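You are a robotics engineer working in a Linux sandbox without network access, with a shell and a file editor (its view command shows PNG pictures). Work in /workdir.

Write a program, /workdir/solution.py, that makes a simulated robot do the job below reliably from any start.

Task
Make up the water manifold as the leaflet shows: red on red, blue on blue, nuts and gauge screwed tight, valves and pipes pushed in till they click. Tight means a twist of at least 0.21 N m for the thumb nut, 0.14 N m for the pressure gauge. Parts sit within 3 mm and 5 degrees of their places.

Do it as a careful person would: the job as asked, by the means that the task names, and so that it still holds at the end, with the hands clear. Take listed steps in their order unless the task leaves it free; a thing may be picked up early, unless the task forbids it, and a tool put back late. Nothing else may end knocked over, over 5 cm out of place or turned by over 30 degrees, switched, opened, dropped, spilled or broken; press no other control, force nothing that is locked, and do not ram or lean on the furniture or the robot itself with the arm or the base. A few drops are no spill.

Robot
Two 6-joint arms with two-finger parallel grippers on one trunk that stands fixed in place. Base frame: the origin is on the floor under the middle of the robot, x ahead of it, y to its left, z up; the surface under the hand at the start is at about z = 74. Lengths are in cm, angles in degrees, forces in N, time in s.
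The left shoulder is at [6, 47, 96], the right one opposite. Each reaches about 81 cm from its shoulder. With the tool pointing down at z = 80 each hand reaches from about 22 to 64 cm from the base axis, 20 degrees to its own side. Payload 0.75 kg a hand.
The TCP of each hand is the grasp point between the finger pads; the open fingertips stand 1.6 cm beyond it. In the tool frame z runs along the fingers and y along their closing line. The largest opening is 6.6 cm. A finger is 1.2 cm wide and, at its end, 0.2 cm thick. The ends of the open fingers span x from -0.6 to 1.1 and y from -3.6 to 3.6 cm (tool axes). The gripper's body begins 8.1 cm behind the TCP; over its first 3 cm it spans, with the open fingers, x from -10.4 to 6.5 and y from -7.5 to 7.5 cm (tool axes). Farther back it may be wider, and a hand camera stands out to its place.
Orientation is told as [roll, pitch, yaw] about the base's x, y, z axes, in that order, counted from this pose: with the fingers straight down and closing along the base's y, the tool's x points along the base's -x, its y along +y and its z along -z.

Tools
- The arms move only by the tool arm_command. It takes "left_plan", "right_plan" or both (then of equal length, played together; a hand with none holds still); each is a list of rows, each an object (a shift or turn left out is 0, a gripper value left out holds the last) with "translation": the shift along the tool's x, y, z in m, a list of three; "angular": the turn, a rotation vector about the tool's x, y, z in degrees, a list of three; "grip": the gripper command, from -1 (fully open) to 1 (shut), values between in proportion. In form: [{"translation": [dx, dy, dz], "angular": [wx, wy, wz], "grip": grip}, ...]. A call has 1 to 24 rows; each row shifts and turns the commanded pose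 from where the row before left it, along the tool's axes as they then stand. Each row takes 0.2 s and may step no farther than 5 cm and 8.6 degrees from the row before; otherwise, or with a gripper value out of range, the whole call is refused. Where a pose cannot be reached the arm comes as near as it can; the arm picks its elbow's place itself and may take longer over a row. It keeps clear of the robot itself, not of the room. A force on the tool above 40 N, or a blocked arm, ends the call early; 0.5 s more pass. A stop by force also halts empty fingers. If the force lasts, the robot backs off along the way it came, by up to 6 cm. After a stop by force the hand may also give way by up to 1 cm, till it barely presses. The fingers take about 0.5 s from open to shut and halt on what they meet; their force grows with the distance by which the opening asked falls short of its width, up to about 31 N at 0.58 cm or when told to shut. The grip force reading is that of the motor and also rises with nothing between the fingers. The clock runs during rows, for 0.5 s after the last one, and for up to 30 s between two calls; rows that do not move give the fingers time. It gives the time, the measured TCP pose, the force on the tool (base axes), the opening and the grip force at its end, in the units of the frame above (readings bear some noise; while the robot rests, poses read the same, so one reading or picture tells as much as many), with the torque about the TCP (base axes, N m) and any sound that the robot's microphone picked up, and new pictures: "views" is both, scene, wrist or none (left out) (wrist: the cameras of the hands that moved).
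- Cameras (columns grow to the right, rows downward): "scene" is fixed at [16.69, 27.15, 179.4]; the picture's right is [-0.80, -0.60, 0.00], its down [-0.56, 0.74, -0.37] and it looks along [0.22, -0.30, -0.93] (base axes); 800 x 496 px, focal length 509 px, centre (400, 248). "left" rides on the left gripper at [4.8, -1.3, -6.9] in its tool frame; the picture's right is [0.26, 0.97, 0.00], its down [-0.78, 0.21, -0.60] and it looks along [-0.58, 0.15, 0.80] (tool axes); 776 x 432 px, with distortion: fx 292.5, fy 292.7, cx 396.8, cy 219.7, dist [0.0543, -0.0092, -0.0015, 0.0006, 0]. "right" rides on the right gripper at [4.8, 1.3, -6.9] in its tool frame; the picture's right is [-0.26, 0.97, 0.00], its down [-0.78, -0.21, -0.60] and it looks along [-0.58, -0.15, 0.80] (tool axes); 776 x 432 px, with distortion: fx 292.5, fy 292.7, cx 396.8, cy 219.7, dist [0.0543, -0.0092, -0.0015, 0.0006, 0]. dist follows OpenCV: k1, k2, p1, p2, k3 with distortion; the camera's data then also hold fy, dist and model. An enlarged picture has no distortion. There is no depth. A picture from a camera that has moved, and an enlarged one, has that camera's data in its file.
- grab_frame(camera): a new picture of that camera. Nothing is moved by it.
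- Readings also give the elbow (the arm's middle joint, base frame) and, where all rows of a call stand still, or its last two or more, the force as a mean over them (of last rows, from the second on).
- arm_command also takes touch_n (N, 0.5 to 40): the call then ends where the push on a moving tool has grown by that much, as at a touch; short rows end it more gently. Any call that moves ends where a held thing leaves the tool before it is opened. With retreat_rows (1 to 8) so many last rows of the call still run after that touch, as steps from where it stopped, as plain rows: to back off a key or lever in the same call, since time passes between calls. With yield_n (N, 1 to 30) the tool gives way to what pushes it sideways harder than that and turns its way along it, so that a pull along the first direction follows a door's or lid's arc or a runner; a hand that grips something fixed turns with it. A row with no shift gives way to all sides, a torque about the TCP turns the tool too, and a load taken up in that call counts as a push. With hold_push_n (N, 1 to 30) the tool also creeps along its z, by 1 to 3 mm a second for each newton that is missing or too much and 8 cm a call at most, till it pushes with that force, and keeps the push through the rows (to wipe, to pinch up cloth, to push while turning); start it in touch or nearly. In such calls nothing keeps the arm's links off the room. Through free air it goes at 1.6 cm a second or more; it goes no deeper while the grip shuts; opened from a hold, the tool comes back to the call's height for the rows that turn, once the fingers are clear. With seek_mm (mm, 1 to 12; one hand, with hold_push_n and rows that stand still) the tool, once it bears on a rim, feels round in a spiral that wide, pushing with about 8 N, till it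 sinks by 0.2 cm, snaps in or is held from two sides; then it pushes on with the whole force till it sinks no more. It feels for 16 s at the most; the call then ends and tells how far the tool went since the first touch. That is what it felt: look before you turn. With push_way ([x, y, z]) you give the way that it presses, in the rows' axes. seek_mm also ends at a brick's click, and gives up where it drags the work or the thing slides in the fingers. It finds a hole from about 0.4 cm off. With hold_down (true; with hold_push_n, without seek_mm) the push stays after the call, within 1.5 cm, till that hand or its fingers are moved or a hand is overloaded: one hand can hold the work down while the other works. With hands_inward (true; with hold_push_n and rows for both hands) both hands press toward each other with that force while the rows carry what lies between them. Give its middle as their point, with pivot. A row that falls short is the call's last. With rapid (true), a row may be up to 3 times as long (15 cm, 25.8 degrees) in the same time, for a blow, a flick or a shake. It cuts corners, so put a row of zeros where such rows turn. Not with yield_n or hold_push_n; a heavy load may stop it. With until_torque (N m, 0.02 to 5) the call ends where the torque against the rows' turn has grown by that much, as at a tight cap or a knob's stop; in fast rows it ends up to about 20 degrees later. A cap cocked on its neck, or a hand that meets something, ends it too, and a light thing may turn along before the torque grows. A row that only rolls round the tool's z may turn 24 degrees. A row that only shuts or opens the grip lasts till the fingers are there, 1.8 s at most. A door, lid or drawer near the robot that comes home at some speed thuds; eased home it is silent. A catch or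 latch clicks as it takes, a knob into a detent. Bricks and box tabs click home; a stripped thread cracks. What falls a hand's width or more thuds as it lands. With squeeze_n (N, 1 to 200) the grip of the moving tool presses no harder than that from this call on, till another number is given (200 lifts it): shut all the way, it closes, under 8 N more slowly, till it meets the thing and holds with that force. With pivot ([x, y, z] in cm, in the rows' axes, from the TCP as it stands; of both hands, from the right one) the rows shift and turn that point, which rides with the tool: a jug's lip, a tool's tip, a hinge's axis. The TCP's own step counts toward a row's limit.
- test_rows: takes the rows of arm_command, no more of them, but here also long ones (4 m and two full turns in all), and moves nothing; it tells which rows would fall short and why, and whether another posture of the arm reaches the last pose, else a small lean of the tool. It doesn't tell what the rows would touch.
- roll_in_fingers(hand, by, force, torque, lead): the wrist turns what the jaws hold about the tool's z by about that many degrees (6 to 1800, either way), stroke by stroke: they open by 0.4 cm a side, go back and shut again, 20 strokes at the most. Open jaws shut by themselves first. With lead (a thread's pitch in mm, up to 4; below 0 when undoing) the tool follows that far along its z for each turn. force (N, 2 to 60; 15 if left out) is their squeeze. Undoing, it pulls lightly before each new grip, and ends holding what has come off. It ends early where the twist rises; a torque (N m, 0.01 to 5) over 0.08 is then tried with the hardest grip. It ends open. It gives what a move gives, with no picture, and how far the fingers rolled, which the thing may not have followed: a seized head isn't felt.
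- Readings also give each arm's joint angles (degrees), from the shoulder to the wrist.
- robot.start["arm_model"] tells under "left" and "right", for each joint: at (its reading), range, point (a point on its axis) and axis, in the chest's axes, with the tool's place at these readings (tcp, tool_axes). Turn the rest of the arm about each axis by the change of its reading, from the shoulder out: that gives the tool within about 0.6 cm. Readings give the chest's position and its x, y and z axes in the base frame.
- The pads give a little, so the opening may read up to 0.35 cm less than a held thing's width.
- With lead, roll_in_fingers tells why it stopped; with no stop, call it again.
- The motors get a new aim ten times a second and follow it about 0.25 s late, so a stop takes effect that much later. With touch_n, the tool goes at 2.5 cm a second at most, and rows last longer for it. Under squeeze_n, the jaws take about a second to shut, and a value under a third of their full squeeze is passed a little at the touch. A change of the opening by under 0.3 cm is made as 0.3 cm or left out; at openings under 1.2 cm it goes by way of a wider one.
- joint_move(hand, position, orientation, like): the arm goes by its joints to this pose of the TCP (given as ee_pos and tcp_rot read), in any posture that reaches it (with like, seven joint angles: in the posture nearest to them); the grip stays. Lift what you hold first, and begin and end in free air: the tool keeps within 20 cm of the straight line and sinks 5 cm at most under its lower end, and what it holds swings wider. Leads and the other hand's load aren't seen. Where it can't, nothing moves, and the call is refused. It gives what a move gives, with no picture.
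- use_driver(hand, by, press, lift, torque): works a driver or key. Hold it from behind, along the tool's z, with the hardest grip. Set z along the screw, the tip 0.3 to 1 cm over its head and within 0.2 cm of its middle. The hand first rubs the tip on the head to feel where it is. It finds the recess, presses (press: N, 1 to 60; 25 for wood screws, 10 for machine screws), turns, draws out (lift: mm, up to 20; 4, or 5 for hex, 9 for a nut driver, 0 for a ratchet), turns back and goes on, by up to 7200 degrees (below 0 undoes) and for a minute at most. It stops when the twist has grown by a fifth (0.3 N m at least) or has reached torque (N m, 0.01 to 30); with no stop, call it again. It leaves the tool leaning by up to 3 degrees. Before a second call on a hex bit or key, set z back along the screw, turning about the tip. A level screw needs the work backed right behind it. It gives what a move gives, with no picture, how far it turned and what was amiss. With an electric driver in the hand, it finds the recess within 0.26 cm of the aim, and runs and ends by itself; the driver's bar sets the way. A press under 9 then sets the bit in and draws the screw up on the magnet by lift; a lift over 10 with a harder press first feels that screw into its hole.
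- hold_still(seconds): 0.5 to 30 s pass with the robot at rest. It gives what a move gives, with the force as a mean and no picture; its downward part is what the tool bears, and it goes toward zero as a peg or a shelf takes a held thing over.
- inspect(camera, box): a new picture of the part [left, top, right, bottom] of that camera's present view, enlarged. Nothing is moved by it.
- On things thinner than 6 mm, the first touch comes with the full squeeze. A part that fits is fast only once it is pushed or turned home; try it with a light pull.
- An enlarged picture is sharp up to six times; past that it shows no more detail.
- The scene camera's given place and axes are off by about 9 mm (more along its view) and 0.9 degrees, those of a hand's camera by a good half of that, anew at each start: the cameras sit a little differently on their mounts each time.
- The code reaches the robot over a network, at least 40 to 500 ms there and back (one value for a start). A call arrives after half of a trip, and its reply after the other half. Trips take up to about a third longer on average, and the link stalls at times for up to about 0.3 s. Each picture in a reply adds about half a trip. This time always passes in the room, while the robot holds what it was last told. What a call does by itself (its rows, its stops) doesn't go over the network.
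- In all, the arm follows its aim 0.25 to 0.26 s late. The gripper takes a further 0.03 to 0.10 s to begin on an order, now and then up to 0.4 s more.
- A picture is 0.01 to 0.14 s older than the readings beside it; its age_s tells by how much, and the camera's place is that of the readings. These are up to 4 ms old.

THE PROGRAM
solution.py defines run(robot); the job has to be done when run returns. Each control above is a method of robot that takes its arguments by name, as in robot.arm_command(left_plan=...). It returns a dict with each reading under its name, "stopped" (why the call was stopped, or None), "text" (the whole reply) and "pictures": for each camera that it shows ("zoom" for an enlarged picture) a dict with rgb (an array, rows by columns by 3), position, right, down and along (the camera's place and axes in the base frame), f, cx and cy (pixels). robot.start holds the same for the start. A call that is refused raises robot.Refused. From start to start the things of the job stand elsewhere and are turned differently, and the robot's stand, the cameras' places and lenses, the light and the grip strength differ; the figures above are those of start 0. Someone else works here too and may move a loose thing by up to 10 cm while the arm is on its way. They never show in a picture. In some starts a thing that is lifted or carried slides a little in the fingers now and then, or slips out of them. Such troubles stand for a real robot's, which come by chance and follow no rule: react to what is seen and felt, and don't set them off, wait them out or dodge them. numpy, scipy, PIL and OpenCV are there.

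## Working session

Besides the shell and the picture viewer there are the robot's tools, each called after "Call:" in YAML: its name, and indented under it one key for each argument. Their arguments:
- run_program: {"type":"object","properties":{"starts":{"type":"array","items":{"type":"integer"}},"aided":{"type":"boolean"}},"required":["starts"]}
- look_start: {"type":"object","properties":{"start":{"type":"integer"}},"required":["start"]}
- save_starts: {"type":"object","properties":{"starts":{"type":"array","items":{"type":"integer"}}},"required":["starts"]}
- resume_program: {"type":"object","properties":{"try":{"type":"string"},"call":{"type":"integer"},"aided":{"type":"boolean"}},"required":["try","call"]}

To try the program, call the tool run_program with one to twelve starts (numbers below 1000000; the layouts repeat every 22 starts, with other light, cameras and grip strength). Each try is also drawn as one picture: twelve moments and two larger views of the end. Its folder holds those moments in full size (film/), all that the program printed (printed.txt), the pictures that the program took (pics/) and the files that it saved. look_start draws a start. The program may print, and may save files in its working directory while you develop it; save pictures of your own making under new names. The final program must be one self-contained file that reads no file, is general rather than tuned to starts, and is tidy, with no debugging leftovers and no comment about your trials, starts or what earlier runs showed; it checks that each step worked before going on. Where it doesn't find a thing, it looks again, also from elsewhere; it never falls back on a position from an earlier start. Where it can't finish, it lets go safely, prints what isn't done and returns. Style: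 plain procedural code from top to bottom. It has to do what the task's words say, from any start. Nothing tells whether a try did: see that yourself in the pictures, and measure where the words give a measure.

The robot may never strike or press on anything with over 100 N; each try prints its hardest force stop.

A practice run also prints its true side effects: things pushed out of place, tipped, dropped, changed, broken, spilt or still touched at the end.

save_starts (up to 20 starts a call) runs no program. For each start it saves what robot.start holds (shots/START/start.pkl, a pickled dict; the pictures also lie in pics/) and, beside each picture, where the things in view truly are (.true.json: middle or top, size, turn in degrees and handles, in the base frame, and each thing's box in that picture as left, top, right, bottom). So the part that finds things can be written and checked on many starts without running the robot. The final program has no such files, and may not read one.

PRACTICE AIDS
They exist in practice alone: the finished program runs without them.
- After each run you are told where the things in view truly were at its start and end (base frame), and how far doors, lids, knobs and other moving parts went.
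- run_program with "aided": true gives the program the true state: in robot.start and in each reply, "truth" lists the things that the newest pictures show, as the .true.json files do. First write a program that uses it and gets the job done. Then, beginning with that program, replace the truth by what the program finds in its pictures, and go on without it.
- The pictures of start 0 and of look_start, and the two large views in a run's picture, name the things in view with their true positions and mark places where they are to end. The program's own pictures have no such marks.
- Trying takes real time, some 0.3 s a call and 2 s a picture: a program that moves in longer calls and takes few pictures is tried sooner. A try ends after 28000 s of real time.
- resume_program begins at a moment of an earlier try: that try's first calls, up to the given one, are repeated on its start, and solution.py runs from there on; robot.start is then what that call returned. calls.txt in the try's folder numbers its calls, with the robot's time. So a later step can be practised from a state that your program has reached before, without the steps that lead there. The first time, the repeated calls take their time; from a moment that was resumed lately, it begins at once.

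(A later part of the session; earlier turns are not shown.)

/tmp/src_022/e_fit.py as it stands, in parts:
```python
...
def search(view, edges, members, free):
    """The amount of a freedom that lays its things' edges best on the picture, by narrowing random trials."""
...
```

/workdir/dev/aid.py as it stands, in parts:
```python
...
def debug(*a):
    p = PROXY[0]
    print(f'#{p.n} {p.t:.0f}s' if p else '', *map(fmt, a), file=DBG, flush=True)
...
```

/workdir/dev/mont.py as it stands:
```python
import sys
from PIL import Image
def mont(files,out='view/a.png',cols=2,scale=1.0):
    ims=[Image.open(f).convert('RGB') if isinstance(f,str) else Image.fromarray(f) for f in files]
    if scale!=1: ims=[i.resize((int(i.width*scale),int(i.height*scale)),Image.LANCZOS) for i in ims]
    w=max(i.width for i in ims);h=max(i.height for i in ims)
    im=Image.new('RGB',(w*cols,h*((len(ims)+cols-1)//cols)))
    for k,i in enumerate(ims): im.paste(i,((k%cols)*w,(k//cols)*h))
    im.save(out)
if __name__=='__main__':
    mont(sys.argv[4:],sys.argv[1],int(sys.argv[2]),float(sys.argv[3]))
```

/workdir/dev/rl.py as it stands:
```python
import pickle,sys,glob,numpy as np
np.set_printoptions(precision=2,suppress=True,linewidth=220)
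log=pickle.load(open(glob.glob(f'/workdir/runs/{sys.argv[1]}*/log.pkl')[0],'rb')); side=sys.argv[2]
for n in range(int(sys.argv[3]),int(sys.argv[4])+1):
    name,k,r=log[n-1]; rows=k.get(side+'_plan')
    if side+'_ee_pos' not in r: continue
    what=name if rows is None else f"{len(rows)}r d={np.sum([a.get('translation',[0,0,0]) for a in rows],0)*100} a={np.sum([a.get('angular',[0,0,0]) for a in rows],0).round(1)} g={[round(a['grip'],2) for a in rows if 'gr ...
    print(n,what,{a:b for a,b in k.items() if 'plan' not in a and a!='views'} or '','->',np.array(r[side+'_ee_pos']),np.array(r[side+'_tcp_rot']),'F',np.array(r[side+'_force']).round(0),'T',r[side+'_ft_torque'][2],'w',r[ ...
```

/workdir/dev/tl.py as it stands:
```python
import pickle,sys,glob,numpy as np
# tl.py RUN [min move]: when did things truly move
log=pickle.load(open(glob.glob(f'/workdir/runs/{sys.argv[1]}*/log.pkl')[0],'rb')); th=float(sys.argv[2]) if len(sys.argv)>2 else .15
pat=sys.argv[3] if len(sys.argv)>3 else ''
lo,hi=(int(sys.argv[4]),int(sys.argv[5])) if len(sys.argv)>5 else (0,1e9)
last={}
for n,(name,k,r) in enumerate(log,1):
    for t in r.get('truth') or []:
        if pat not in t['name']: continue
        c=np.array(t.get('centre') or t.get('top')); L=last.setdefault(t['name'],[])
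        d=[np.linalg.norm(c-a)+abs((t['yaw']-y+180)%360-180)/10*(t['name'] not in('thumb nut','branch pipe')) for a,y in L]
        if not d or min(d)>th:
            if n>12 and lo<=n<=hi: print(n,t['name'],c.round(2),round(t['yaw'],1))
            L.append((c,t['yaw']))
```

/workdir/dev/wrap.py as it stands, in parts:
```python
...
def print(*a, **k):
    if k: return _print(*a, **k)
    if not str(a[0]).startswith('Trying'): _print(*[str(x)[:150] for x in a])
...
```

```bash
cd /workdir && grep -v 'check \|trial ' runs/022_start29/debug.txt | awk -F'[# ]' '($2>=32 && $2<=45)' | cut -c1-190 | head -60; python3 dev/rl.py 022_start29 right 36 46 -j | cut -c1-250; ls runs/022_start29/v00[34]*; python3 dev/mont.py view/a.png 2 1 runs/022_start29/v0036.jpg runs/022_start29/v0041.jpg runs/022_start23/v0036.jpg runs/022_start23/v0039.jpg
```

```text
#32 80s   lag r [-59. -32. 128.  -0.  82.  -3.] [-1. -1.  1. -0. -1.  1.] [-0.54 -1.05  0.08  0.18 -0.19 -0.21] [-0.03 -1.19 -0.48  0.    0.17  0.03] None
#32 80s board costs 234.33 [[28. 29. 29. 32. 35. 34. 32. 33. 36. 41.]
#32 80s == board [46.37 -0.32] -91.15 to [35.15 -1.68] -90.00
#32 80s == route blue valve right 20.47 [ 33.88 -14.52  75.42] lean 52.15
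#34 94s   lag r [ 75.  28. 128. -86.  48. 152.] [ 1.  1. -1. -1. -1.  1.] [-0.12 -0.1  -0.4  -0.49 -0.1   0.63] [-0.28 -0.32 -0.31  0.    0.06 -0.15] None
#36 96s look 719 0.75 [ 0.12 -0.06 -0.19 -0.54 -0.84 -0.35]
#36 96s   focus valve 169 0.54 [ 0.06  0.06  0.07  0.9   0.39 -0.59]
#37 97s look 713 0.76 [-0.01  0.    0.   -0.01  0.    0.01]
#37 97s   focus valve 157 0.58 [-0.06  0.01  0.05  0.47 -0.2   0.08]
#38 99s   lag r [ 75.  29. 128. -89.  47. 157.] [-1.  1.  1. -1. -1.  1.] [-0.33 -0.2   0.37 -0.86 -0.18  0.77] [-0.28 -0.71 -0.1  -0.32  0.1   0.19] None
#38 99s   settle 0.12 [ 0.08 -0.08 -0.04 -0.27  0.07 -0.26]
#40 101s look 452 0.77 [-0.01 -0.02 -0.02 -0.03 -0.11  0.  ]
#40 101s   focus valve 142 0.62 [-0.07  0.    0.03 -1.01 -0.21 -0.26]
#41 103s look 455 0.76 [-0.01 -0.01 -0.   -0.02 -0.03  0.  ]
#41 103s   focus valve 141 0.60 [-0.02 -0.05  0.02  0.19 -0.16 -0.32]
#42 104s   settle 0.78 [0.19 0.07 1.86 0.86 0.35 0.44]
#43 105s   settle 0.78 [0.19 0.07 1.86 0.86 0.35 0.44]
#44 106s   settle 0.78 [0.19 0.07 1.86 0.86 0.35 0.44]
#45 107s   settle 0.78 [0.19 0.07 1.86 0.86 0.35 0.44]
#45 107s == SETBACK the fingers did not get round the blue valve
36 1r d=[ 0. -0. -0.] a=[-0.  0. -0.] g=[]  -> [ 29.57 -15.63  79.93] [  5.5 -51.3  -4.2] F [-3. -7.  5.] T -0.22 w 4.99 J [ 75.4  27.9   0.  127.8 -86.8  48.3 152.7]
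37 1r d=[ 0. -0. -0.] a=[-0.  0. -0.] g=[]  -> [ 29.57 -15.63  79.93] [  5.5 -51.3  -4.2] F [-3. -7.  5.] T -0.23 w 4.99 J [ 75.4  27.9   0.  127.8 -86.8  48.3 152.7]
38 2r d=[ 0.84 -0.46  0.63] a=[-0.6  1.   1.7] g=[]  -> [ 29.52 -15.59  79.06] [  8.4 -50.1  -6.9] F [-1.  3.  5.] T -0.21 w 4.99 J [ 75.   29.    0.  128.2 -88.8  47.  156.8]
39 5r d=[1.97 0.38 1.5 ] a=[-0.8 -0.4  0.3] g=[]  -> [ 29.56 -15.38  78.04] [  9.  -50.1  -7.1] F [-2. -6.  6.] T 0.08 w 4.99 J [ 75.   31.    0.  127.7 -90.9  46.7 159.4]
40 1r d=[ 0.  0. -0.] a=[-0.  0.  0.] g=[]  -> [ 29.54 -15.4   78.  ] [  8.9 -50.   -7.2] F [-1. -7.  5.] T 0.11 w 4.99 J [ 75.   31.1   0.  127.6 -90.7  46.7 159.3]
41 1r d=[ 0.  0. -0.] a=[-0.  0.  0.] g=[]  -> [ 29.54 -15.4   78.  ] [  8.9 -50.   -7.2] F [-1. -8.  7.] T 0.12 w 4.99 J [ 75.   31.1   0.  127.6 -90.7  46.7 159.3]
42 3r d=[ 1.8  -0.16  1.17] a=[ 1.  -0.5 -0.5] g=[]  -> [ 29.54 -15.4   78.  ] [  8.9 -50.   -7.2] F [-1. -8.  6.] T 0.12 w 4.99 J [ 75.   31.1   0.  127.6 -90.7  46.7 159.3]
43 3r d=[ 1.75 -0.13  1.16] a=[ 0.9 -0.6 -0.6] g=[]  -> [ 29.54 -15.4   78.  ] [  8.9 -50.   -7.2] F [-1. -8.  6.] T 0.12 w 4.99 J [ 75.   31.1   0.  127.6 -90.7  46.7 159.3]
44 3r d=[ 1.75 -0.13  1.16] a=[ 0.9 -0.6 -0.6] g=[]  -> [ 29.54 -15.4   78.  ] [  8.9 -50.   -7.2] F [-1. -6.  6.] T 0.09 w 4.99 J [ 75.   31.1   0.  127.6 -90.7  46.7 159.3]
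45 3r d=[ 1.75 -0.13  1.16] a=[ 0.9 -0.6 -0.6] g=[]  -> [ 29.54 -15.4   78.  ] [  8.9 -50.   -7.2] F [-1. -8.  6.] T 0.07 w 4.99 J [ 75.   31.1   0.  127.6 -90.7  46.7 159.3]
46 2r d=[ 0. -0.  0.] a=[ 0. -0. -0.] g=[]  -> [ 29.55 -15.4   78.  ] [  8.9 -50.   -7.2] F [-1. -8.  6.] T 0.12 w 4.99 J [ 75.   31.1   0.  127.6 -90.7  46.7 159.3]
runs/022_start29/v0030.jpg
runs/022_start29/v0036.jpg
runs/022_start29/v0037.jpg
runs/022_start29/v0040.jpg
runs/022_start29/v0041.jpg
```

```bash
cd /workdir && python3 - <<'E'
import pickle
log=pickle.load(open('runs/022_start29/log.pkl','rb'))
for n in (39,42): print({k:v for k,v in log[n-1][2].items() if k not in('truth','text')}); print(log[n-1][2]['text'][:500])
import glob,collections
for p in sorted(glob.glob('runs/02[12]*/log.pkl')):
    log=pickle.load(open(p,'rb'))
    for n,(a,k,r) in enumerate(log,1):
        ks=[(x,r[x]) for x in r if 'reach' in x or 'near' in x]
        if ks and (('start29' not in p) or n<80): print(p[5:16],n,str(ks)[:200], r['left_joint angles'] if 'left_plan' in k else r['right_joint angles'])
E
```

```text
{'stopped': None, 'time_s': 100.3, 'left_ee_pos': [16.2, 61.36, 101.26], 'left_tcp_rot': [-2.1, -2.0, 59.9], 'left_force': [5.6, 5.3, 5.7], 'left_ft_torque': [-0.3, 0.23, -0.05], 'left_gripper_width': 6.6, 'left_grasp_force': 0.0, 'left_joint angles': [-56.9, -36.4, 0.0, 131.1, 2.0, 83.3, 2.7], 'left_elbow': [-1.1, 36.11, 123.7], 'right_ee_pos': [29.56, -15.38, 78.04], 'right_tcp_rot': [9.0, -50.1, -7.1], 'right_force': [-1.5, -6.4, 5.7], 'right_ft_torque': [0.03, 0.13, 0.08], 'right_gripper_width': 4.99, 'right_grasp_force': 0.0, 'right_joint angles': [75.0, 31.0, 0.0, 127.7, -90.9, 46.7, 159.4], 'right_elbow': [11.3, -27.09, 118.7], 'right hand out of reach, approached as far as the arm can': "row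 3 (row 3: the arm would meet the robot's body; short by 0.9 cm and 0.0 degrees)", "right joints allow a turn about the tool's z of": [10.0, -50.0], 'chest position': [-0.01, -0.0, 95.98], 'chest axes': [[1.0, 0.0, 0.0], [0.0, 1.0, 0.0], [0.0, 0.0, 1.0]]}
time_s: 100.3
left_ee_pos: [16.2, 61.36, 101.26]
left_tcp_rot: [-2.1, -2.0, 59.9]
left_force: [5.6, 5.3, 5.7]
left_ft_torque: [-0.3, 0.23, -0.05]
left_gripper_width: 6.6
left_grasp_force: 0.0
left_joint angles: [-56.9, -36.4, 0.0, 131.1, 2.0, 83.3, 2.7]
left_elbow: [-1.1, 36.11, 123.7]
right_ee_pos: [29.56, -15.38, 78.04]
right_tcp_rot: [9.0, -50.1, -7.1]
right_force: [-1.5, -6.4, 5.7]
right_ft_torque: [0.03, 0.13, 0.08]
right_gripper_width: 4.99
right_grasp_force: 0.0
right_joint angles: [75.0,
{'stopped': None, 'time_s': 104.1, 'left_ee_pos': [16.2, 61.36, 101.26], 'left_tcp_rot': [-2.1, -2.0, 59.9], 'left_force': [6.0, 7.2, 5.7], 'left_ft_torque': [-0.26, 0.26, -0.03], 'left_gripper_width': 6.6, 'left_grasp_force': 0.1, 'left_joint angles': [-56.9, -36.4, 0.0, 131.1, 2.0, 83.3, 2.7], 'left_elbow': [-1.1, 36.11, 123.7], 'right_ee_pos': [29.54, -15.4, 78.0], 'right_tcp_rot': [8.9, -50.0, -7.2], 'right_force': [-1.3, -7.6, 5.5], 'right_ft_torque': [0.06, 0.06, 0.12], 'right_gripper_width': 4.99, 'right_grasp_force': 0.0, 'right_joint angles': [75.0, 31.1, 0.0, 127.6, -90.7, 46.7, 159.3], 'right_elbow': [11.29, -27.09, 118.6], 'right hand out of reach, approached as far as the arm can': "row 1 (row 1: the arm would meet the robot's body; short by 1.3 cm and 1.0 degrees)", "right joints allow a turn about the tool's z of": [10.0, -50.0], 'chest position': [-0.01, -0.0, 95.98], 'chest axes': [[1.0, 0.0, 0.0], [0.0, 1.0, 0.0], [0.0, 0.0, 1.0]]}
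time_s: 104.1
left_ee_pos: [16.2, 61.36, 101.26]
left_tcp_rot: [-2.1, -2.0, 59.9]
left_force: [6.0, 7.2, 5.7]
left_ft_torque: [-0.26, 0.26, -0.03]
left_gripper_width: 6.6
left_grasp_force: 0.1
left_joint angles: [-56.9, -36.4, 0.0, 131.1, 2.0, 83.3, 2.7]
left_elbow: [-1.1, 36.11, 123.7]
right_ee_pos: [29.54, -15.4, 78.0]
right_tcp_rot: [8.9, -50.0, -7.2]
right_force: [-1.3, -7.6, 5.5]
right_ft_torque: [0.06, 0.06, 0.12]
right_gripper_width: 4.99
right_grasp_force: 0.0
right_joint angles: [75.0, 
022_start28 1122 [('right hand out of reach, approached as far as the arm can', "row 2 (row 2: the arm can't take that pose from this posture; short by 1.8 cm and 5.0 degrees)")] [56.8, 45.6, 0.0, 77.3, 76.2, 4.6, -78.1]
022_start28 1123 [('right hand out of reach, approached as far as the arm can', "row 1 (row 1: the arm can't take that pose from this posture; short by 0.4 cm and 2.0 degrees)")] [56.8, 45.6, 0.0, 77.6, 85.0, 4.2, -86.5]
022_start28 1124 [('right hand out of reach, approached as far as the arm can', "row 1 (row 1: the arm can't take that pose from this posture; short by 1.3 cm and 4.0 degrees)")] [56.8, 45.6, 0.0, 78.0, 99.3, 4.0, -100.9]
022_start28 1125 [('right hand out of reach, approached as far as the arm can', "row 1 (row 1: the arm can't take that pose from this posture; short by 1.5 cm and 4.0 degrees)")] [56.9, 45.6, 0.0, 78.3, 113.6, 3.6, -114.6]
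022_start28 1127 [('right hand out of reach, approached as far as the arm can', "row 1 (row 1: the arm can't take that pose from this posture; short by 1.6 cm and 3.0 degrees)")] [56.9, 45.6, 0.0, 78.6, 125.5, 3.6, -126.1]
022_start29 39 [('right hand out of reach, approached as far as the arm can', "row 3 (row 3: the arm would meet the robot's body; short by 0.9 cm and 0.0 degrees)")] [75.0, 31.0, 0.0, 127.7, -90.9, 46.7, 159.4]
022_start29 42 [('right hand out of reach, approached as far as the arm can', "row 1 (row 1: the arm would meet the robot's body; short by 1.3 cm and 1.0 degrees)")] [75.0, 31.1, 0.0, 127.6, -90.7, 46.7, 159.3]
022_start29 43 [('right hand out of reach, approached as far as the arm can', "row 1 (row 1: the arm would meet the robot's body; short by 1.2 cm and 1.0 degrees)")] [75.0, 31.1, 0.0, 127.6, -90.7, 46.7, 159.3]
022_start29 44 [('right hand out of reach, approached as far as the arm can', "row 1 (row 1: the arm would meet the robot's body; short by 1.1 cm and 1.0 degrees)")] [75.0, 31.1, 0.0, 127.6, -90.7, 46.7, 159.3]
022_start29 45 [('right hand out of reach, approached as far as the arm can', "row 1 (row 1: the arm would meet the robot's body; short by 1.1 cm and 1.0 degrees)")] [75.0, 31.1, 0.0, 127.6, -90.7, 46.7, 159.3]
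022_start29 68 [('right hand out of reach, approached as far as the arm can', "row 3 (row 3: the arm would meet the robot's body; short by 0.9 cm and 0.0 degrees)")] [75.1, 30.9, 0.0, 127.6, -89.8, 46.7, 158.3]
022_start29 71 [('right hand out of reach, approached as far as the arm can', "row 1 (row 1: the arm would meet the robot's body; short by 1.4 cm and 1.0 degrees)")] [75.1, 31.0, 0.0, 127.6, -89.8, 46.7, 158.3]
022_start29 72 [('right hand out of reach, approached as far as the arm can', "row 1 (row 1: the arm would meet the robot's body; short by 1.2 cm and 1.0 degrees)")] [75.1, 31.0, 0.0, 127.6, -89.8, 46.7, 158.3]
022_start29 73 [('right hand out of reach, approached as far as the arm can', "row 1 (row 1: the arm would meet the robot's body; short by 1.4 cm and 1.0 degrees)")] [75.1, 31.0, 0.0, 127.6, -89.8, 46.7, 158.3]
022_start29 74 [('right hand out of reach, approached as far as the arm can', "row 1 (row 1: the arm would meet the robot's body; short by 1.3 cm and 1.0 degrees)")] [75.1, 31.0, 0.0, 127.6, -89.8, 46.7, 158.3]
```

View /workdir/view/a.png

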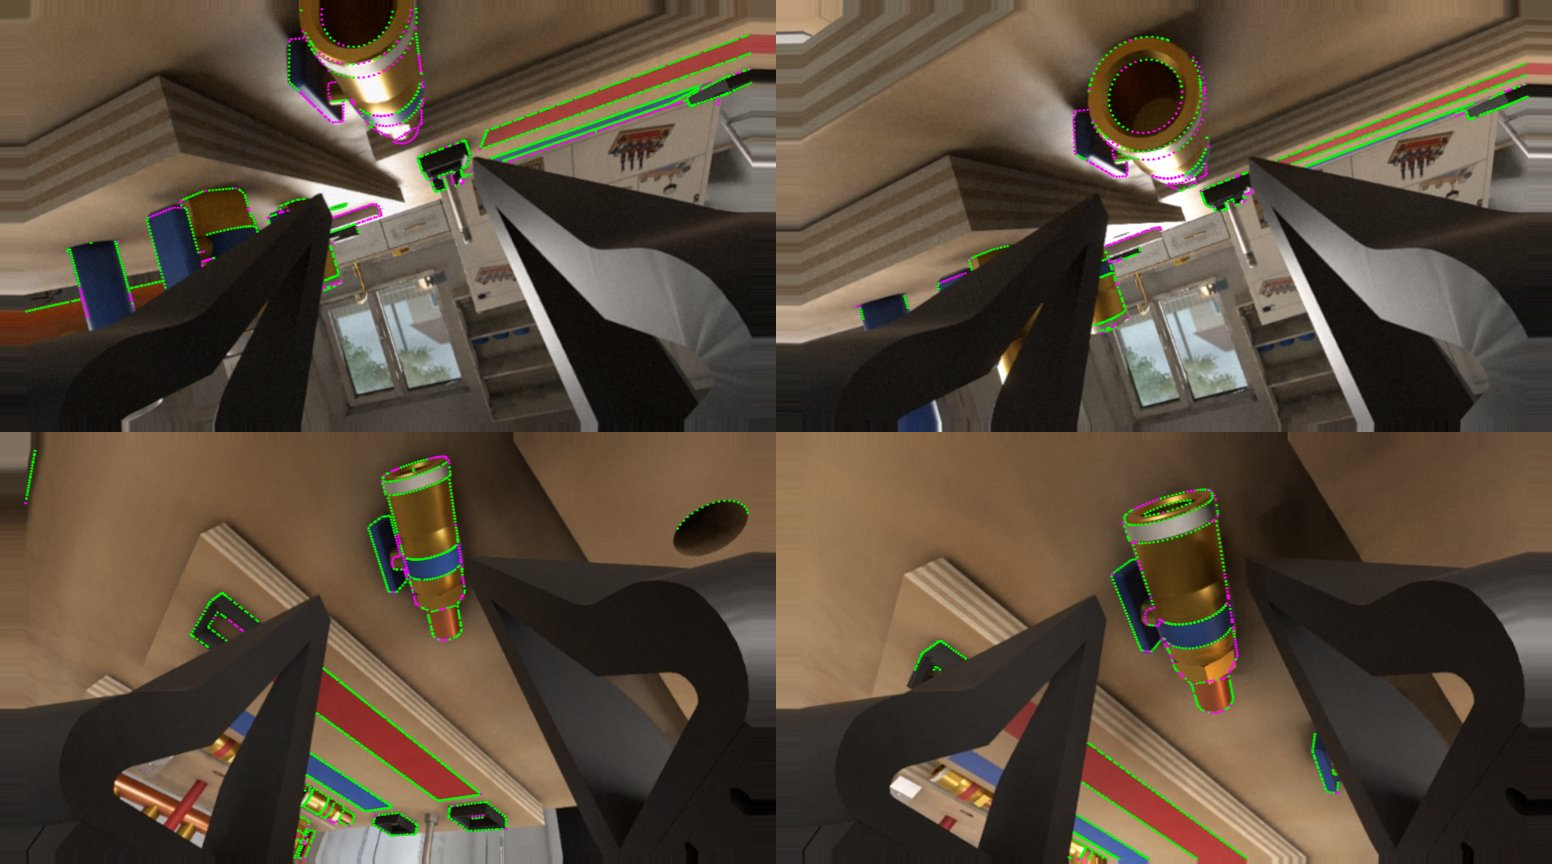

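```bash
cd /workdir && grep -v '  lag\|check \|trial \|  focus' runs/022_start23/debug.txt | awk -F'[# ]' '($2>=242 && $2<=256) || ($2>=271 && $2<=305) || ($2>=327 && $2<=336)' | cut -c1-150 | head -120; python3 dev/rl.py 022_start23 left 250 256 | cut -c1-200; ls runs/022_start23/v02[4-9]* runs/022_start23/v03[0-3]* | xargs -n1 basename | tr '\n' ' '
```

```text
#242 514s look 726 0.89 [-0.01  0.01 -0.04 -0.01  0.08 -0.02]
#242 514s == rested red valve [ 0.27 -0.07  0.14 -1.47 -1.64 -0.13]
#242 514s == route red valve left 7.11 [37.16  9.9  77.5 ] lean 41.55
#246 525s look 1096 0.75 [ 0.02  0.09  0.06 -0.16  0.13  0.1 ]
#247 527s   settle 0.12 [-0.1  -0.06 -0.1   0.12  0.06 -0.04]
#248 528s look 974 0.76 [ 0.02 -0.01 -0.02 -0.08 -0.11  0.03]
#249 529s   settle 0.04 [-0.03 -0.    0.06  0.09  0.07  0.05]
#251 531s look 847 0.77 [-0.01 -0.03 -0.02 -0.07 -0.12  0.06]
#252 532s look 843 0.76 [-0.02 -0.03 -0.01 -0.02 -0.02  0.04]
#253 534s   settle 0.03 [-0.    0.02  0.06 -0.06 -0.16 -0.04]
#254 535s gripped 3.74 [ 0.06  0.04  0.02 -0.02 -0.34 -0.01]
#255 537s == arm_command stopped: stopped in row 4 (left hand): the held thing left the tool; the commanded pose is now the measured one heard: None
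#256 538s look 397 0.78 [-0.01 -0.02  0.01  0.09 -0.03  0.05]
#256 538s == SETBACK the red valve slipped out of the fingers
#271 550s == survey; lost []
#271 550s board costs 348.93 [[46. 48. 51. 54. 56. 51. 54. 57. 60. 65.]
#271 550s == board [42.46  9.76] -1.14 to [36.67  5.23] 90.00
#271 550s == route red valve left 7.40 [37.08  9.99 77.33] lean 41.04
#275 577s look 1028 0.78 [-0.01  0.05 -0.   -0.09  0.11  0.07]
#276 579s   settle 0.91 [-0.61 -0.66 -0.02  0.08  0.01 -1.26]
#277 580s   settle 0.21 [-0.16 -0.11 -0.11  0.11  0.07 -0.42]
#278 581s   settle 0.15 [-0.12 -0.09 -0.06 -0.11  0.06 -0.25]
#279 582s   settle 0.17 [-0.13  0.11 -0.04  0.32  0.08 -0.29]
#280 582s look 1004 0.74 [-0.01 -0.01  0.   -0.1  -0.   -0.03]
#281 584s   settle 0.18 [-0.16  0.05 -0.1   0.15  0.3  -0.03]
#282 585s   settle 0.10 [-0.07 -0.07 -0.01 -0.14  0.06 -0.07]
#284 587s look 836 0.75 [ 0.   -0.03 -0.04 -0.07 -0.15  0.07]
#285 588s look 846 0.76 [-0.01 -0.02 -0.01 -0.02 -0.03  0.04]
#286 590s   settle 0.08 [ 0.03 -0.07  0.06  0.02  0.13 -0.05]
#287 592s gripped 3.74 [ 0.02 -0.07  0.04  0.02  0.12 -0.05]
#289 594s look 573 0.82 [-0.02 -0.01 -0.05 -0.1  -0.06  0.07]
#289 594s held 270 0.60 [-0.01 -0.01  0.04  0.19  0.22  0.44]
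#291 600s look 927 0.88 [ 0.   -0.01 -0.03  0.05 -0.1  -0.  ]
#291 600s held 261 0.85 [-0.06  0.01 -0.09  3.57  0.91 -3.69]
#291 600s aim 0.91
#292 602s   settle 0.10 [-0.01 -0.1  -0.02  0.08  0.28  0.11]
#293 603s look 890 0.89 [ 0.    0.    0.01 -0.05 -0.02 -0.01]
#293 603s held 262 0.86 [-0.01  0.01  0.    0.24  0.03 -0.37]
#293 603s aim 0.07
#294 604s look 891 0.90 [-0.    0.    0.   -0.02 -0.01 -0.  ]
#294 604s held 260 0.86 [ 0.   -0.   -0.    0.03  0.02  0.  ]
#294 604s aim 0.44
#295 605s   settle 0.07 [ 0.07  0.    0.02 -0.   -0.01  0.16]
#296 606s look 889 0.87 [-0.   -0.   -0.01 -0.01 -0.03  0.  ]
#296 606s held 263 0.85 [-0.   -0.    0.    0.01  0.02 -0.01]
#296 606s aim 0.05
#297 608s lower to 1.20 at 1.96 [-0.01 -0.23  0.75  0.14 -0.49 -0.21] [ 0.29  2.13  0.45 -0.2  -0.98 -0.11]
#298 612s wiggle to 1.20 at 1.94 [ 0.03 -0.35  0.74 -0.46 -0.6  -0.47] [ 0.54 -0.28  0.39  0.01 -0.42 -0.24]
#300 614s look 874 0.89 [ 0.   -0.   -0.   -0.03 -0.03 -0.  ]
#300 614s held 232 0.76 [-0.02  0.02 -0.06  0.45  6.03 -0.31]
#300 614s aim 0.56
#301 616s   settle 0.06 [-0.07 -0.01 -0.02  0.18 -0.16  0.08]
#302 616s look 837 0.84 [-0.    0.   -0.04 -0.03 -0.08 -0.01]
#302 616s held 228 0.73 [ 0.    0.   -0.    0.03  0.   -0.11]
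#302 616s aim 0.05
#303 618s lower to 1.20 at 1.97 [ 0.01 -0.2   0.76 -0.03 -0.52 -0.05] [ 0.46  2.15 -0.35 -0.2  -0.97 -0.09]
#304 623s wiggle to 1.20 at 1.96 [-0.01 -0.34  0.76 -0.34 -0.47 -0.47] [ 0.6  -0.26  0.46  0.08 -0.66 -0.3 ]
#327 663s == SETBACK the red valve did not go in
#332 674s   settle 0.08 [-0.04 -0.07  0.07  0.15  0.17  0.08]
#333 675s lower to -0.50 at 0.27 [ 0.06 -0.23  0.66 -1.25  0.01  0.05] [ 0.2   1.73 -0.49  0.3  -0.74  0.23]
250 5r d=[ 3.01 -1.28  3.39] a=[ 1.8  0.7 -1.2] g=[]  -> [37.8  13.37 78.18] [   9.9  -39.3 -109.7] F [-5.  3.  6.] T -0.27 w 5.08
251 1r d=[-0.  0.  0.] a=[-0. -0.  0.] g=[]  -> [37.8  13.37 78.18] [   9.9  -39.3 -109.7] F [-6.  4.  5.] T -0.23 w 5.08
252 1r d=[-0.  0.  0.] a=[-0. -0.  0.] g=[]  -> [37.8  13.37 78.18] [   9.9  -39.3 -109.7] F [-5.  4.  5.] T -0.25 w 5.08
253 2r d=[ 0.23 -0.2   0.33] a=[0.1 0.1 0.3] g=[]  -> [37.83 13.42 77.86] [  10.2  -39.1 -109.9] F [-6.  5.  5.] T -0.09 w 5.08
254 1r d=[0. 0. 0.] a=[0. 0. 0.] g=[1.0] {'squeeze_n': 200} -> [37.89 13.44 77.82] [  10.4  -39.  -110. ] F [-6.  3.  6.] T 0.21 w 3.74
255 4r d=[-2.45  0.96 -2.8 ] a=[-1.8 -0.7  1.3] g=[]  -> [38.06 13.34 80.08] [  10.9  -39.1 -110.2] F [-3.  0.  0.] T 0.2 w 0.0
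256 1r d=[-0.  0.  0.] a=[-0.  0. -0.] g=[]  -> [38.06 13.34 80.08] [  10.9  -39.1 -110.3] F [-2.  0.  1.] T 0.23 w 0.0
v0242.jpg v0246.jpg v0248.jpg v0251.jpg v0252.jpg v0256.jpg v0275.jpg v0280.jpg v0284.jpg v0285.jpg v0289.jpg v0291.jpg v0293.jpg v0294.jpg v0296.jpg v0300.jpg v0302.jpg v0306.jpg v0308.jpg v0312.jpg v0317.jpg v0322.jpg 
```

```bash
cd /workdir && r=runs/022_start23; python3 dev/mont.py view/a.png 2 1 $r/v0252.jpg $r/v0289.jpg $r/v0296.jpg $r/v0322.jpg; python3 dev/tl.py 022_start23 0.1 valve 240 330; python3 dev/tl.py 022_start23 0.1 '' 295 340 | grep -v valve
```

```text
240 shutoff valve [38.6 12.4 77.2] 170.0
255 shutoff valve [38.6 12.7 77.1] 170.0
288 shutoff valve [38.6 12.6 78.8] 171.0
290 shutoff valve [40.8 29.3 83.6] -84.0
292 shutoff valve [40.9 29.6 81.6] -89.0
295 shutoff valve [40.9 29.6 80.5] -90.0
297 shutoff valve [40.9 29.5 80.1] -90.0
298 shutoff valve [40.9 29.4 80.1] -89.0
299 shutoff valve [34.4 29.6 78.2] -91.0
299 shutoff valve [40.9 29.7 80.9] -89.0
301 shutoff valve [40.8 29.7 80.5] -89.0
303 shutoff valve [40.9 29.5 80.2] -88.0
305 shutoff valve [40.7 29.7 80.8] -88.0
308 shutoff valve [40.7 29.6 80.5] -89.0
309 shutoff valve [40.8 29.6 80.2] -89.0
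310 shutoff valve [41.  29.4 80.1] -89.0
311 shutoff valve [40.9 29.7 80.8] -88.0
313 shutoff valve [40.9 29.7 80.6] -88.0
314 shutoff valve [40.8 29.6 80.2] -87.0
316 shutoff valve [40.8 29.9 80.8] -87.0
318 shutoff valve [40.8 29.7 80.6] -88.0
319 shutoff valve [40.9 29.7 80.2] -88.0
320 shutoff valve [41.  29.6 80.1] -88.0
323 shutoff valve [40.7 29.8 80.5] -88.0
325 shutoff valve [40.8 29.8 80.2] -88.0
326 shutoff valve [41.1 29.6 80.2] -88.0
327 shutoff valve [41.  29.9 80.8] -88.0
328 shutoff valve [41.  29.9 83.7] -88.0
330 shutoff valve [38.6 12.6 81.6] -170.0
```

View /workdir/view/a.png

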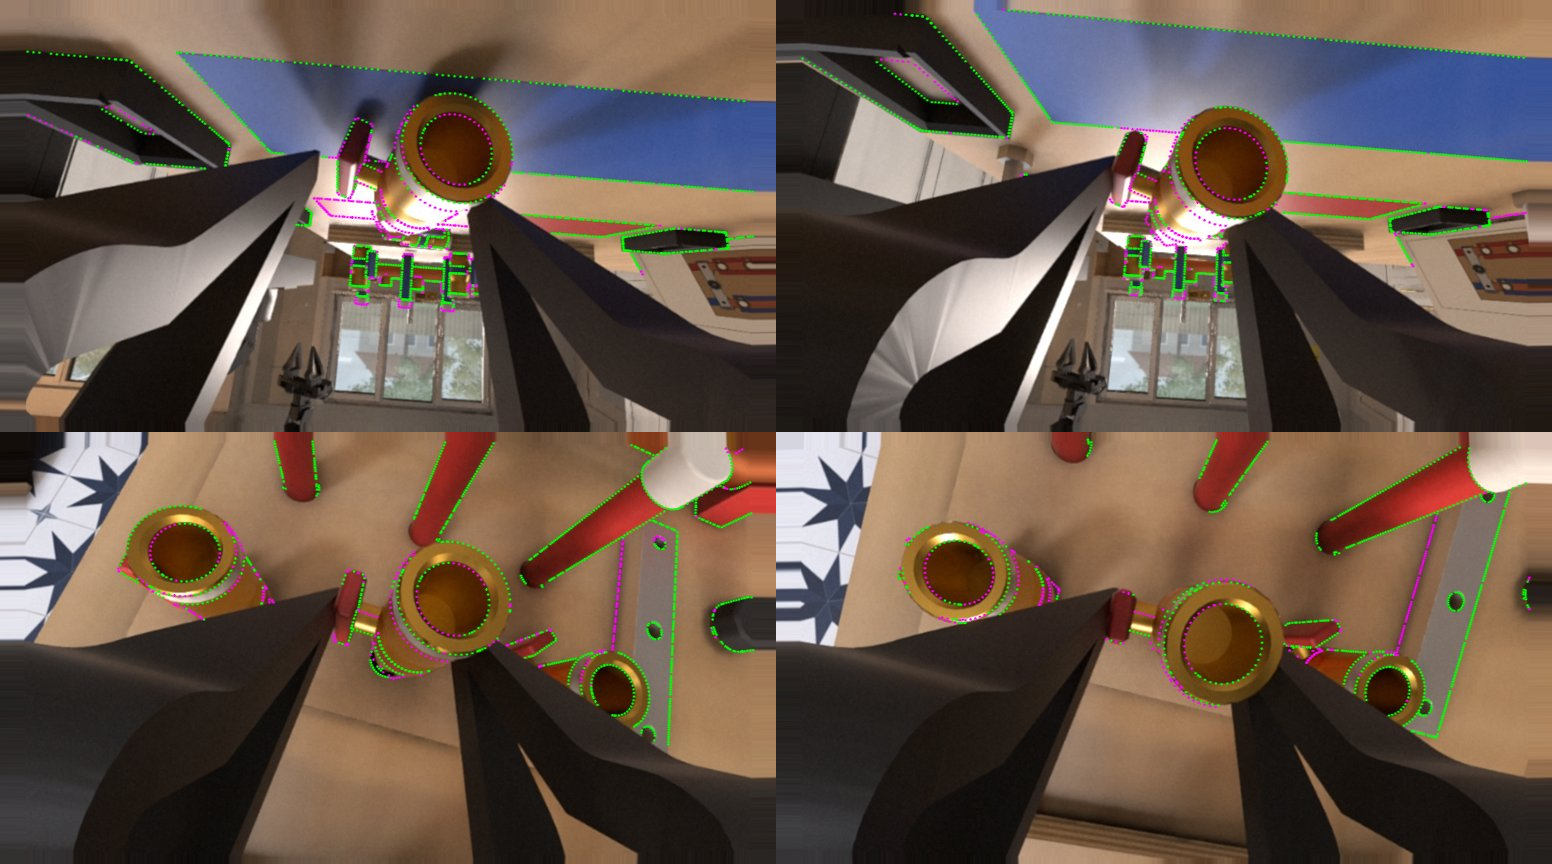

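```bash
cd /workdir && python3 - <<'E'
import glob,re
for p in sorted(glob.glob('runs/019*/debug.txt')+glob.glob('runs/02[12]*/debug.txt')):
    cur=None;seq=[];out=[]
    for l in open(p):
        m=re.search(r'== route (\w+(?: valve| header| pipe)?) (\w+) .*lean ([\d.]+)',l)
        if m: cur=m[1].split()[-1]+'%.0f'%float(m[3]); seq=[]
        m=re.search(r'(lower|wiggle) to ([-\d.]+) at ([-\d.]+)',l)
        if m and float(m[2])!=-0.5: seq.append(m[1][0]+'%.2f'%(float(m[3])-float(m[2])))
        m=re.search(r'== (rested|put|SETBACK)',l)
        if m and seq: out.append(f"{cur}{m[1][0]}:"+','.join(seq[:8])); seq=[]
    print(p[5:16],' | '.join(out))
E
```

```text
019_start0/ Nonep:l0.91,w0.86,l0.91,w0.23 | Nonep:l0.27 | Nonep:l0.69,w0.14 | Nonep:l0.37 | Nonep:l0.76,w0.26 | Nonep:l0.25 | Nonep:l0.42 | Nonep:l-0.01 | Nonep:l0.18 | Nonep:l0.53,w-0.13 | Nonep:l0.21
021_start29 header10p:l0.73,w0.00 | header14p:l0.15 | bar20p:l-0.15 | bar10p:l-0.14 | nut0S:l0.63,w0.56,l0.08
021_start30 header14p:l-0.09 | header10p:l0.72,w-0.04 | bar10p:l-0.08 | bar10p:l-0.07 | nut40r:l0.19,l0.40
022_start23 valve30r:l-0.12 | valve50r:l-0.16 | valve52r:l0.78,w-0.13 | valve41S:l0.76,w0.74,l0.77,w0.76,l0.77,w0.72,l0.78,w0.77 | valve42r:l0.21 | valve48r:l-0.01 | header20p:l0.67,w0.55,l0.60,w0.04
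022_start25 valve42r:l0.01 | header0p:l-0.05 | header31p:l-0.11 | bar30p:l0.09 | bar0p:l0.07 | nut20r:l0.89,w0.88,l0.80,w0.84,l0.89,w0.88,l0.91,w0.84 | nut16S:l0.84,w0.78,l0.83,w0.75,l0.84,w0.80,l0.77,w0.76 | nut54S:l0.99,w0.76,l0.59,w0.33
022_start26 valve33r:l0.17 | header14p:l0.66,w0.20 | header31p:l0.05 | bar30p:l-0.07 | bar20p:l0.13 | nut30r:l0.35,l0.39 | nut0p:l0.26 | gauge40S:l0.75,w0.74,l0.76,w0.76,l0.67,w0.66,l0.65,w0.65
022_start28 valve16r:l-0.03 | valve30r:l-0.06 | header36p:l-0.26 | header0p:l0.71,w-0.07 | bar10p:l-0.27 | bar20p:l0.05 | nut30r:l0.30,l0.40 | nut20r:l0.37,l0.40 | gauge40S:l0.74,w0.76,l0.85,w0.84,l0.69,w0.70,l0.69,w0.69 | gauge40S:l0.78,w0.78,l0.85,w0.62,l0.89,w0.61,l0.91,w0.90
022_start29 
022_start30 header14p:l0.58,w-0.12 | header10p:l-0.09 | bar10p:l0.01 | bar10p:l0.11 | bar10p:l0.09 | nut10r:l0.30,l0.40 | nut0p:l0.80,w0.23 | gauge20S:l0.61,w0.61,l0.58,w0.57,l0.59,w0.59,l0.61,w0.61 | gauge20r:l0.97,w0.98,l0.96,w1.01,l0.33 | gauge20S:l0.63,w0.64,l0.60,w0.60,l0.57,w0.58,l0.63,w0.63 | gauge1S:l0.55,w0.51,l0.54,w0.49,l0.52,w0.49,l0.51,w0.47 | gauge0S:l0.60,w0.57,l0.53,w0.47,l0.54,w0.51,l0.52,w0.48 | gauge0p:l0.54,w0.52,l0.53,w0.48,l0.52,w0.49,l0.48,w0.44
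022_start32 valve32r:l-0.01 | valve42r:l0.08 | header14p:l0.34 | header10p:l-0.07 | bar10p:l-0.01 | bar10p:l0.08 | nut0p:l0.30 | nut0p:l0.35 | gauge40S:l0.51,w0.51,l0.78,w0.58,l0.82,w0.53,l0.84,w0.54 | gauge40S:l0.66,w0.70,l0.85,w0.85,l0.71,w0.45,l0.49,w0.51
```

```bash
cd /workdir && grep -v '  lag\|check \|trial \|settle' runs/022_start26/debug.txt | awk -F'[# ]' '($2>=722 && $2<=790)' | grep -v ' look ' | cut -c1-140 | head -90; python3 dev/tl.py 022_start26 0.3 'backboard' 700 800
```

```text
#723 1413s held 213 1.00 [-0.02  0.05  0.03  0.14  0.17  0.09]
#726 1426s   focus board 535 0.91 [-0.01 -0.17  0.    0.   -0.    0.25]
#726 1426s   focus header 125 0.94 [ 0.06  0.01  0.    0.   -0.   -0.01]
#726 1426s held 210 0.90 [ 0.    0.   -0.01  0.07 -0.27  0.07]
#726 1426s aim 1.34
#730 1432s   focus board 605 0.85 [ 0.01 -0.04  0.   -0.   -0.    0.03]
#730 1432s   focus header 142 0.92 [ 0.01 -0.01 -0.    0.    0.    0.  ]
#730 1432s held 210 0.93 [ 0.   -0.    0.01  0.14  0.26  0.08]
#730 1432s aim 0.09
#731 1434s   focus board 608 0.84 [ 0.01 -0.01  0.   -0.    0.   -0.03]
#731 1434s   focus header 142 0.92 [ 0.   -0.01  0.   -0.    0.   -0.  ]
#731 1434s held 210 0.92 [ 0.   -0.    0.    0.11  0.13  0.08]
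#731 1434s aim 0.46
#736 1442s   focus board 608 0.85 [ 0.03 -0.01  0.   -0.    0.   -0.09]
#736 1442s   focus header 144 0.92 [ 0.   -0.02  0.    0.   -0.   -0.05]
#736 1442s held 203 0.93 [-0.    0.   -0.    0.06 -0.2   0.05]
#736 1442s aim 0.17
#741 1450s lower to 0.20 at 0.95 [-0.02  0.03  0.74  0.01  0.6  -0.23] [ 0.16  1.98  0.62  0.52 -1.24 -1.42]
#742 1455s wiggle to 0.20 at 0.94 [-0.01  0.04  0.74  0.15  0.57 -0.58] [ 0.29  2.11 -0.25 -0.24 -0.53 -0.88]
#744 1457s   focus board 592 0.84 [-0.01 -0.   -0.   -0.    0.    0.05]
#744 1457s   focus header 147 0.93 [-0.    0.    0.    0.   -0.   -0.05]
#744 1457s held 204 0.93 [-0.06 -0.01  0.08 -0.06  0.25 -0.05]
#744 1457s aim 0.10
#748 1464s lower to 0.20 at 0.96 [ 0.03  0.03  0.76  0.21  0.03 -0.02] [ 0.09  2.14  0.43  0.4  -0.81 -0.81]
#749 1469s wiggle to 0.20 at 0.96 [ 0.03  0.02  0.75  0.55  0.27 -0.33] [ 0.37  2.19 -0.5  -0.5  -0.31 -0.04]
#751 1472s   focus board 590 0.86 [-0.02 -0.07  0.    0.    0.    0.29]
#751 1472s   focus header 139 0.93 [-0.    0.    0.    0.    0.   -0.04]
#751 1472s held 204 0.92 [-0.07  0.    0.07  0.01 -0.04  0.02]
#751 1472s aim 0.14
#755 1478s lower to 0.20 at 0.87 [ 0.02  0.03  0.66  0.26  0.18 -0.33] [ 0.17  2.04  0.31  0.12 -0.56 -0.86]
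#756 1483s wiggle to 0.20 at 0.86 [ 0.03  0.05  0.65  0.26  0.42 -0.44] [ 0.32  1.94 -0.26 -0.2  -0.45 -0.53]
#758 1486s   focus board 601 0.86 [ 0.02 -0.02  0.    0.    0.    0.01]
#758 1486s   focus header 147 0.96 [ 0.    0.01  0.   -0.   -0.   -0.03]
#758 1486s held 200 0.93 [-0.   -0.   -0.   -0.05  0.15 -0.03]
#758 1486s aim 0.10
#761 1491s lower to 0.20 at 0.85 [ 0.02  0.08  0.65  0.13  0.37 -0.27] [ 0.08  1.83  0.66  0.25 -0.88 -1.12]
#762 1496s wiggle to 0.20 at 0.85 [ 0.01  0.08  0.64  0.49  0.56 -0.34] [ 0.37  1.84 -0.3  -0.61 -0.5  -0.1 ]
#764 1499s   focus board 596 0.86 [-0.01  0.01 -0.    0.   -0.    0.06]
#764 1499s   focus header 146 0.94 [ 0.01 -0.    0.    0.   -0.   -0.01]
#764 1499s held 199 0.93 [ 0.    0.    0.   -0.07  0.14 -0.05]
#764 1499s aim 0.08
#765 1502s lower to 0.20 at 0.90 [-0.02  0.06  0.69  0.2   0.78 -0.44] [ 0.09  1.88  0.57 -0.1  -1.06 -1.1 ]
#766 1507s wiggle to 0.20 at 0.91 [-0.03  0.05  0.7   0.49  0.67 -0.81] [ 0.33  2.12 -0.68 -0.79 -0.17 -0.41]
#768 1510s   focus board 584 0.85 [-0.05 -0.02  0.    0.    0.    0.06]
#768 1510s   focus header 142 0.93 [-0.01  0.01  0.    0.   -0.   -0.01]
#768 1510s held 206 0.92 [-0.04 -0.    0.03 -0.05  0.09 -0.04]
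#768 1510s aim 0.14
#771 1515s lower to 0.20 at 0.87 [ 0.02  0.03  0.67  0.01  0.2  -0.24] [ 0.05  1.9   0.58  0.51 -0.81 -1.16]
#772 1520s wiggle to 0.20 at 0.88 [ 0.03  0.04  0.67  0.25  0.4  -0.55] [ 0.31  1.96 -0.39 -0.2  -0.32 -0.7 ]
#773 1521s == SETBACK the gauge did not go in
#776 1526s == arm_command stopped: stopped in row 4 (right hand): the force on the tool passed its limit at 40 N (the readings are from afte
#777 1532s == arm_command stopped: stopped in row 20 (right hand): the force on the tool passed its limit at 40 N (the readings are from aft
#779 1535s   focus tray 0 0.00 [ 0.  0.  0.  0.  0. -0.]
#780 1537s   focus tray 0 0.00 [-0. -0.  0. -0.  0. -0.]
#780 1537s == SETBACK the blue tray is not where it was
#784 1547s == arm_command stopped: stopped in row 4 (right hand): the force on the tool passed its limit at 41 N (the readings are from afte
#786 1550s == arm_command stopped: stopped in row 4 (right hand): the force on the tool passed its limit at 52 N (the readings are from afte
#788 1554s == arm_command stopped: stopped in row 6 (right hand): the force on the tool passed its limit at 43 N (the readings are from afte
#788 1554s lower to -0.50 at 3.41 [ 1.35  0.59  3.88  3.56 -4.32  0.5 ] [0. 0. 0. 0. 0. 0.]
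773 manifold backboard [34.9 12.8 78.3] 87.0
774 manifold backboard [34.4 12.5 78.5] 89.0
776 manifold backboard [33.9 12.1 78.4] 91.0
777 manifold backboard [56.1  2.7 79.7] 144.0
783 manifold backboard [ 49.6 -12.4  79.8] 114.0
790 manifold backboard [ 49.5 -12.6  79.8] 115.0
```

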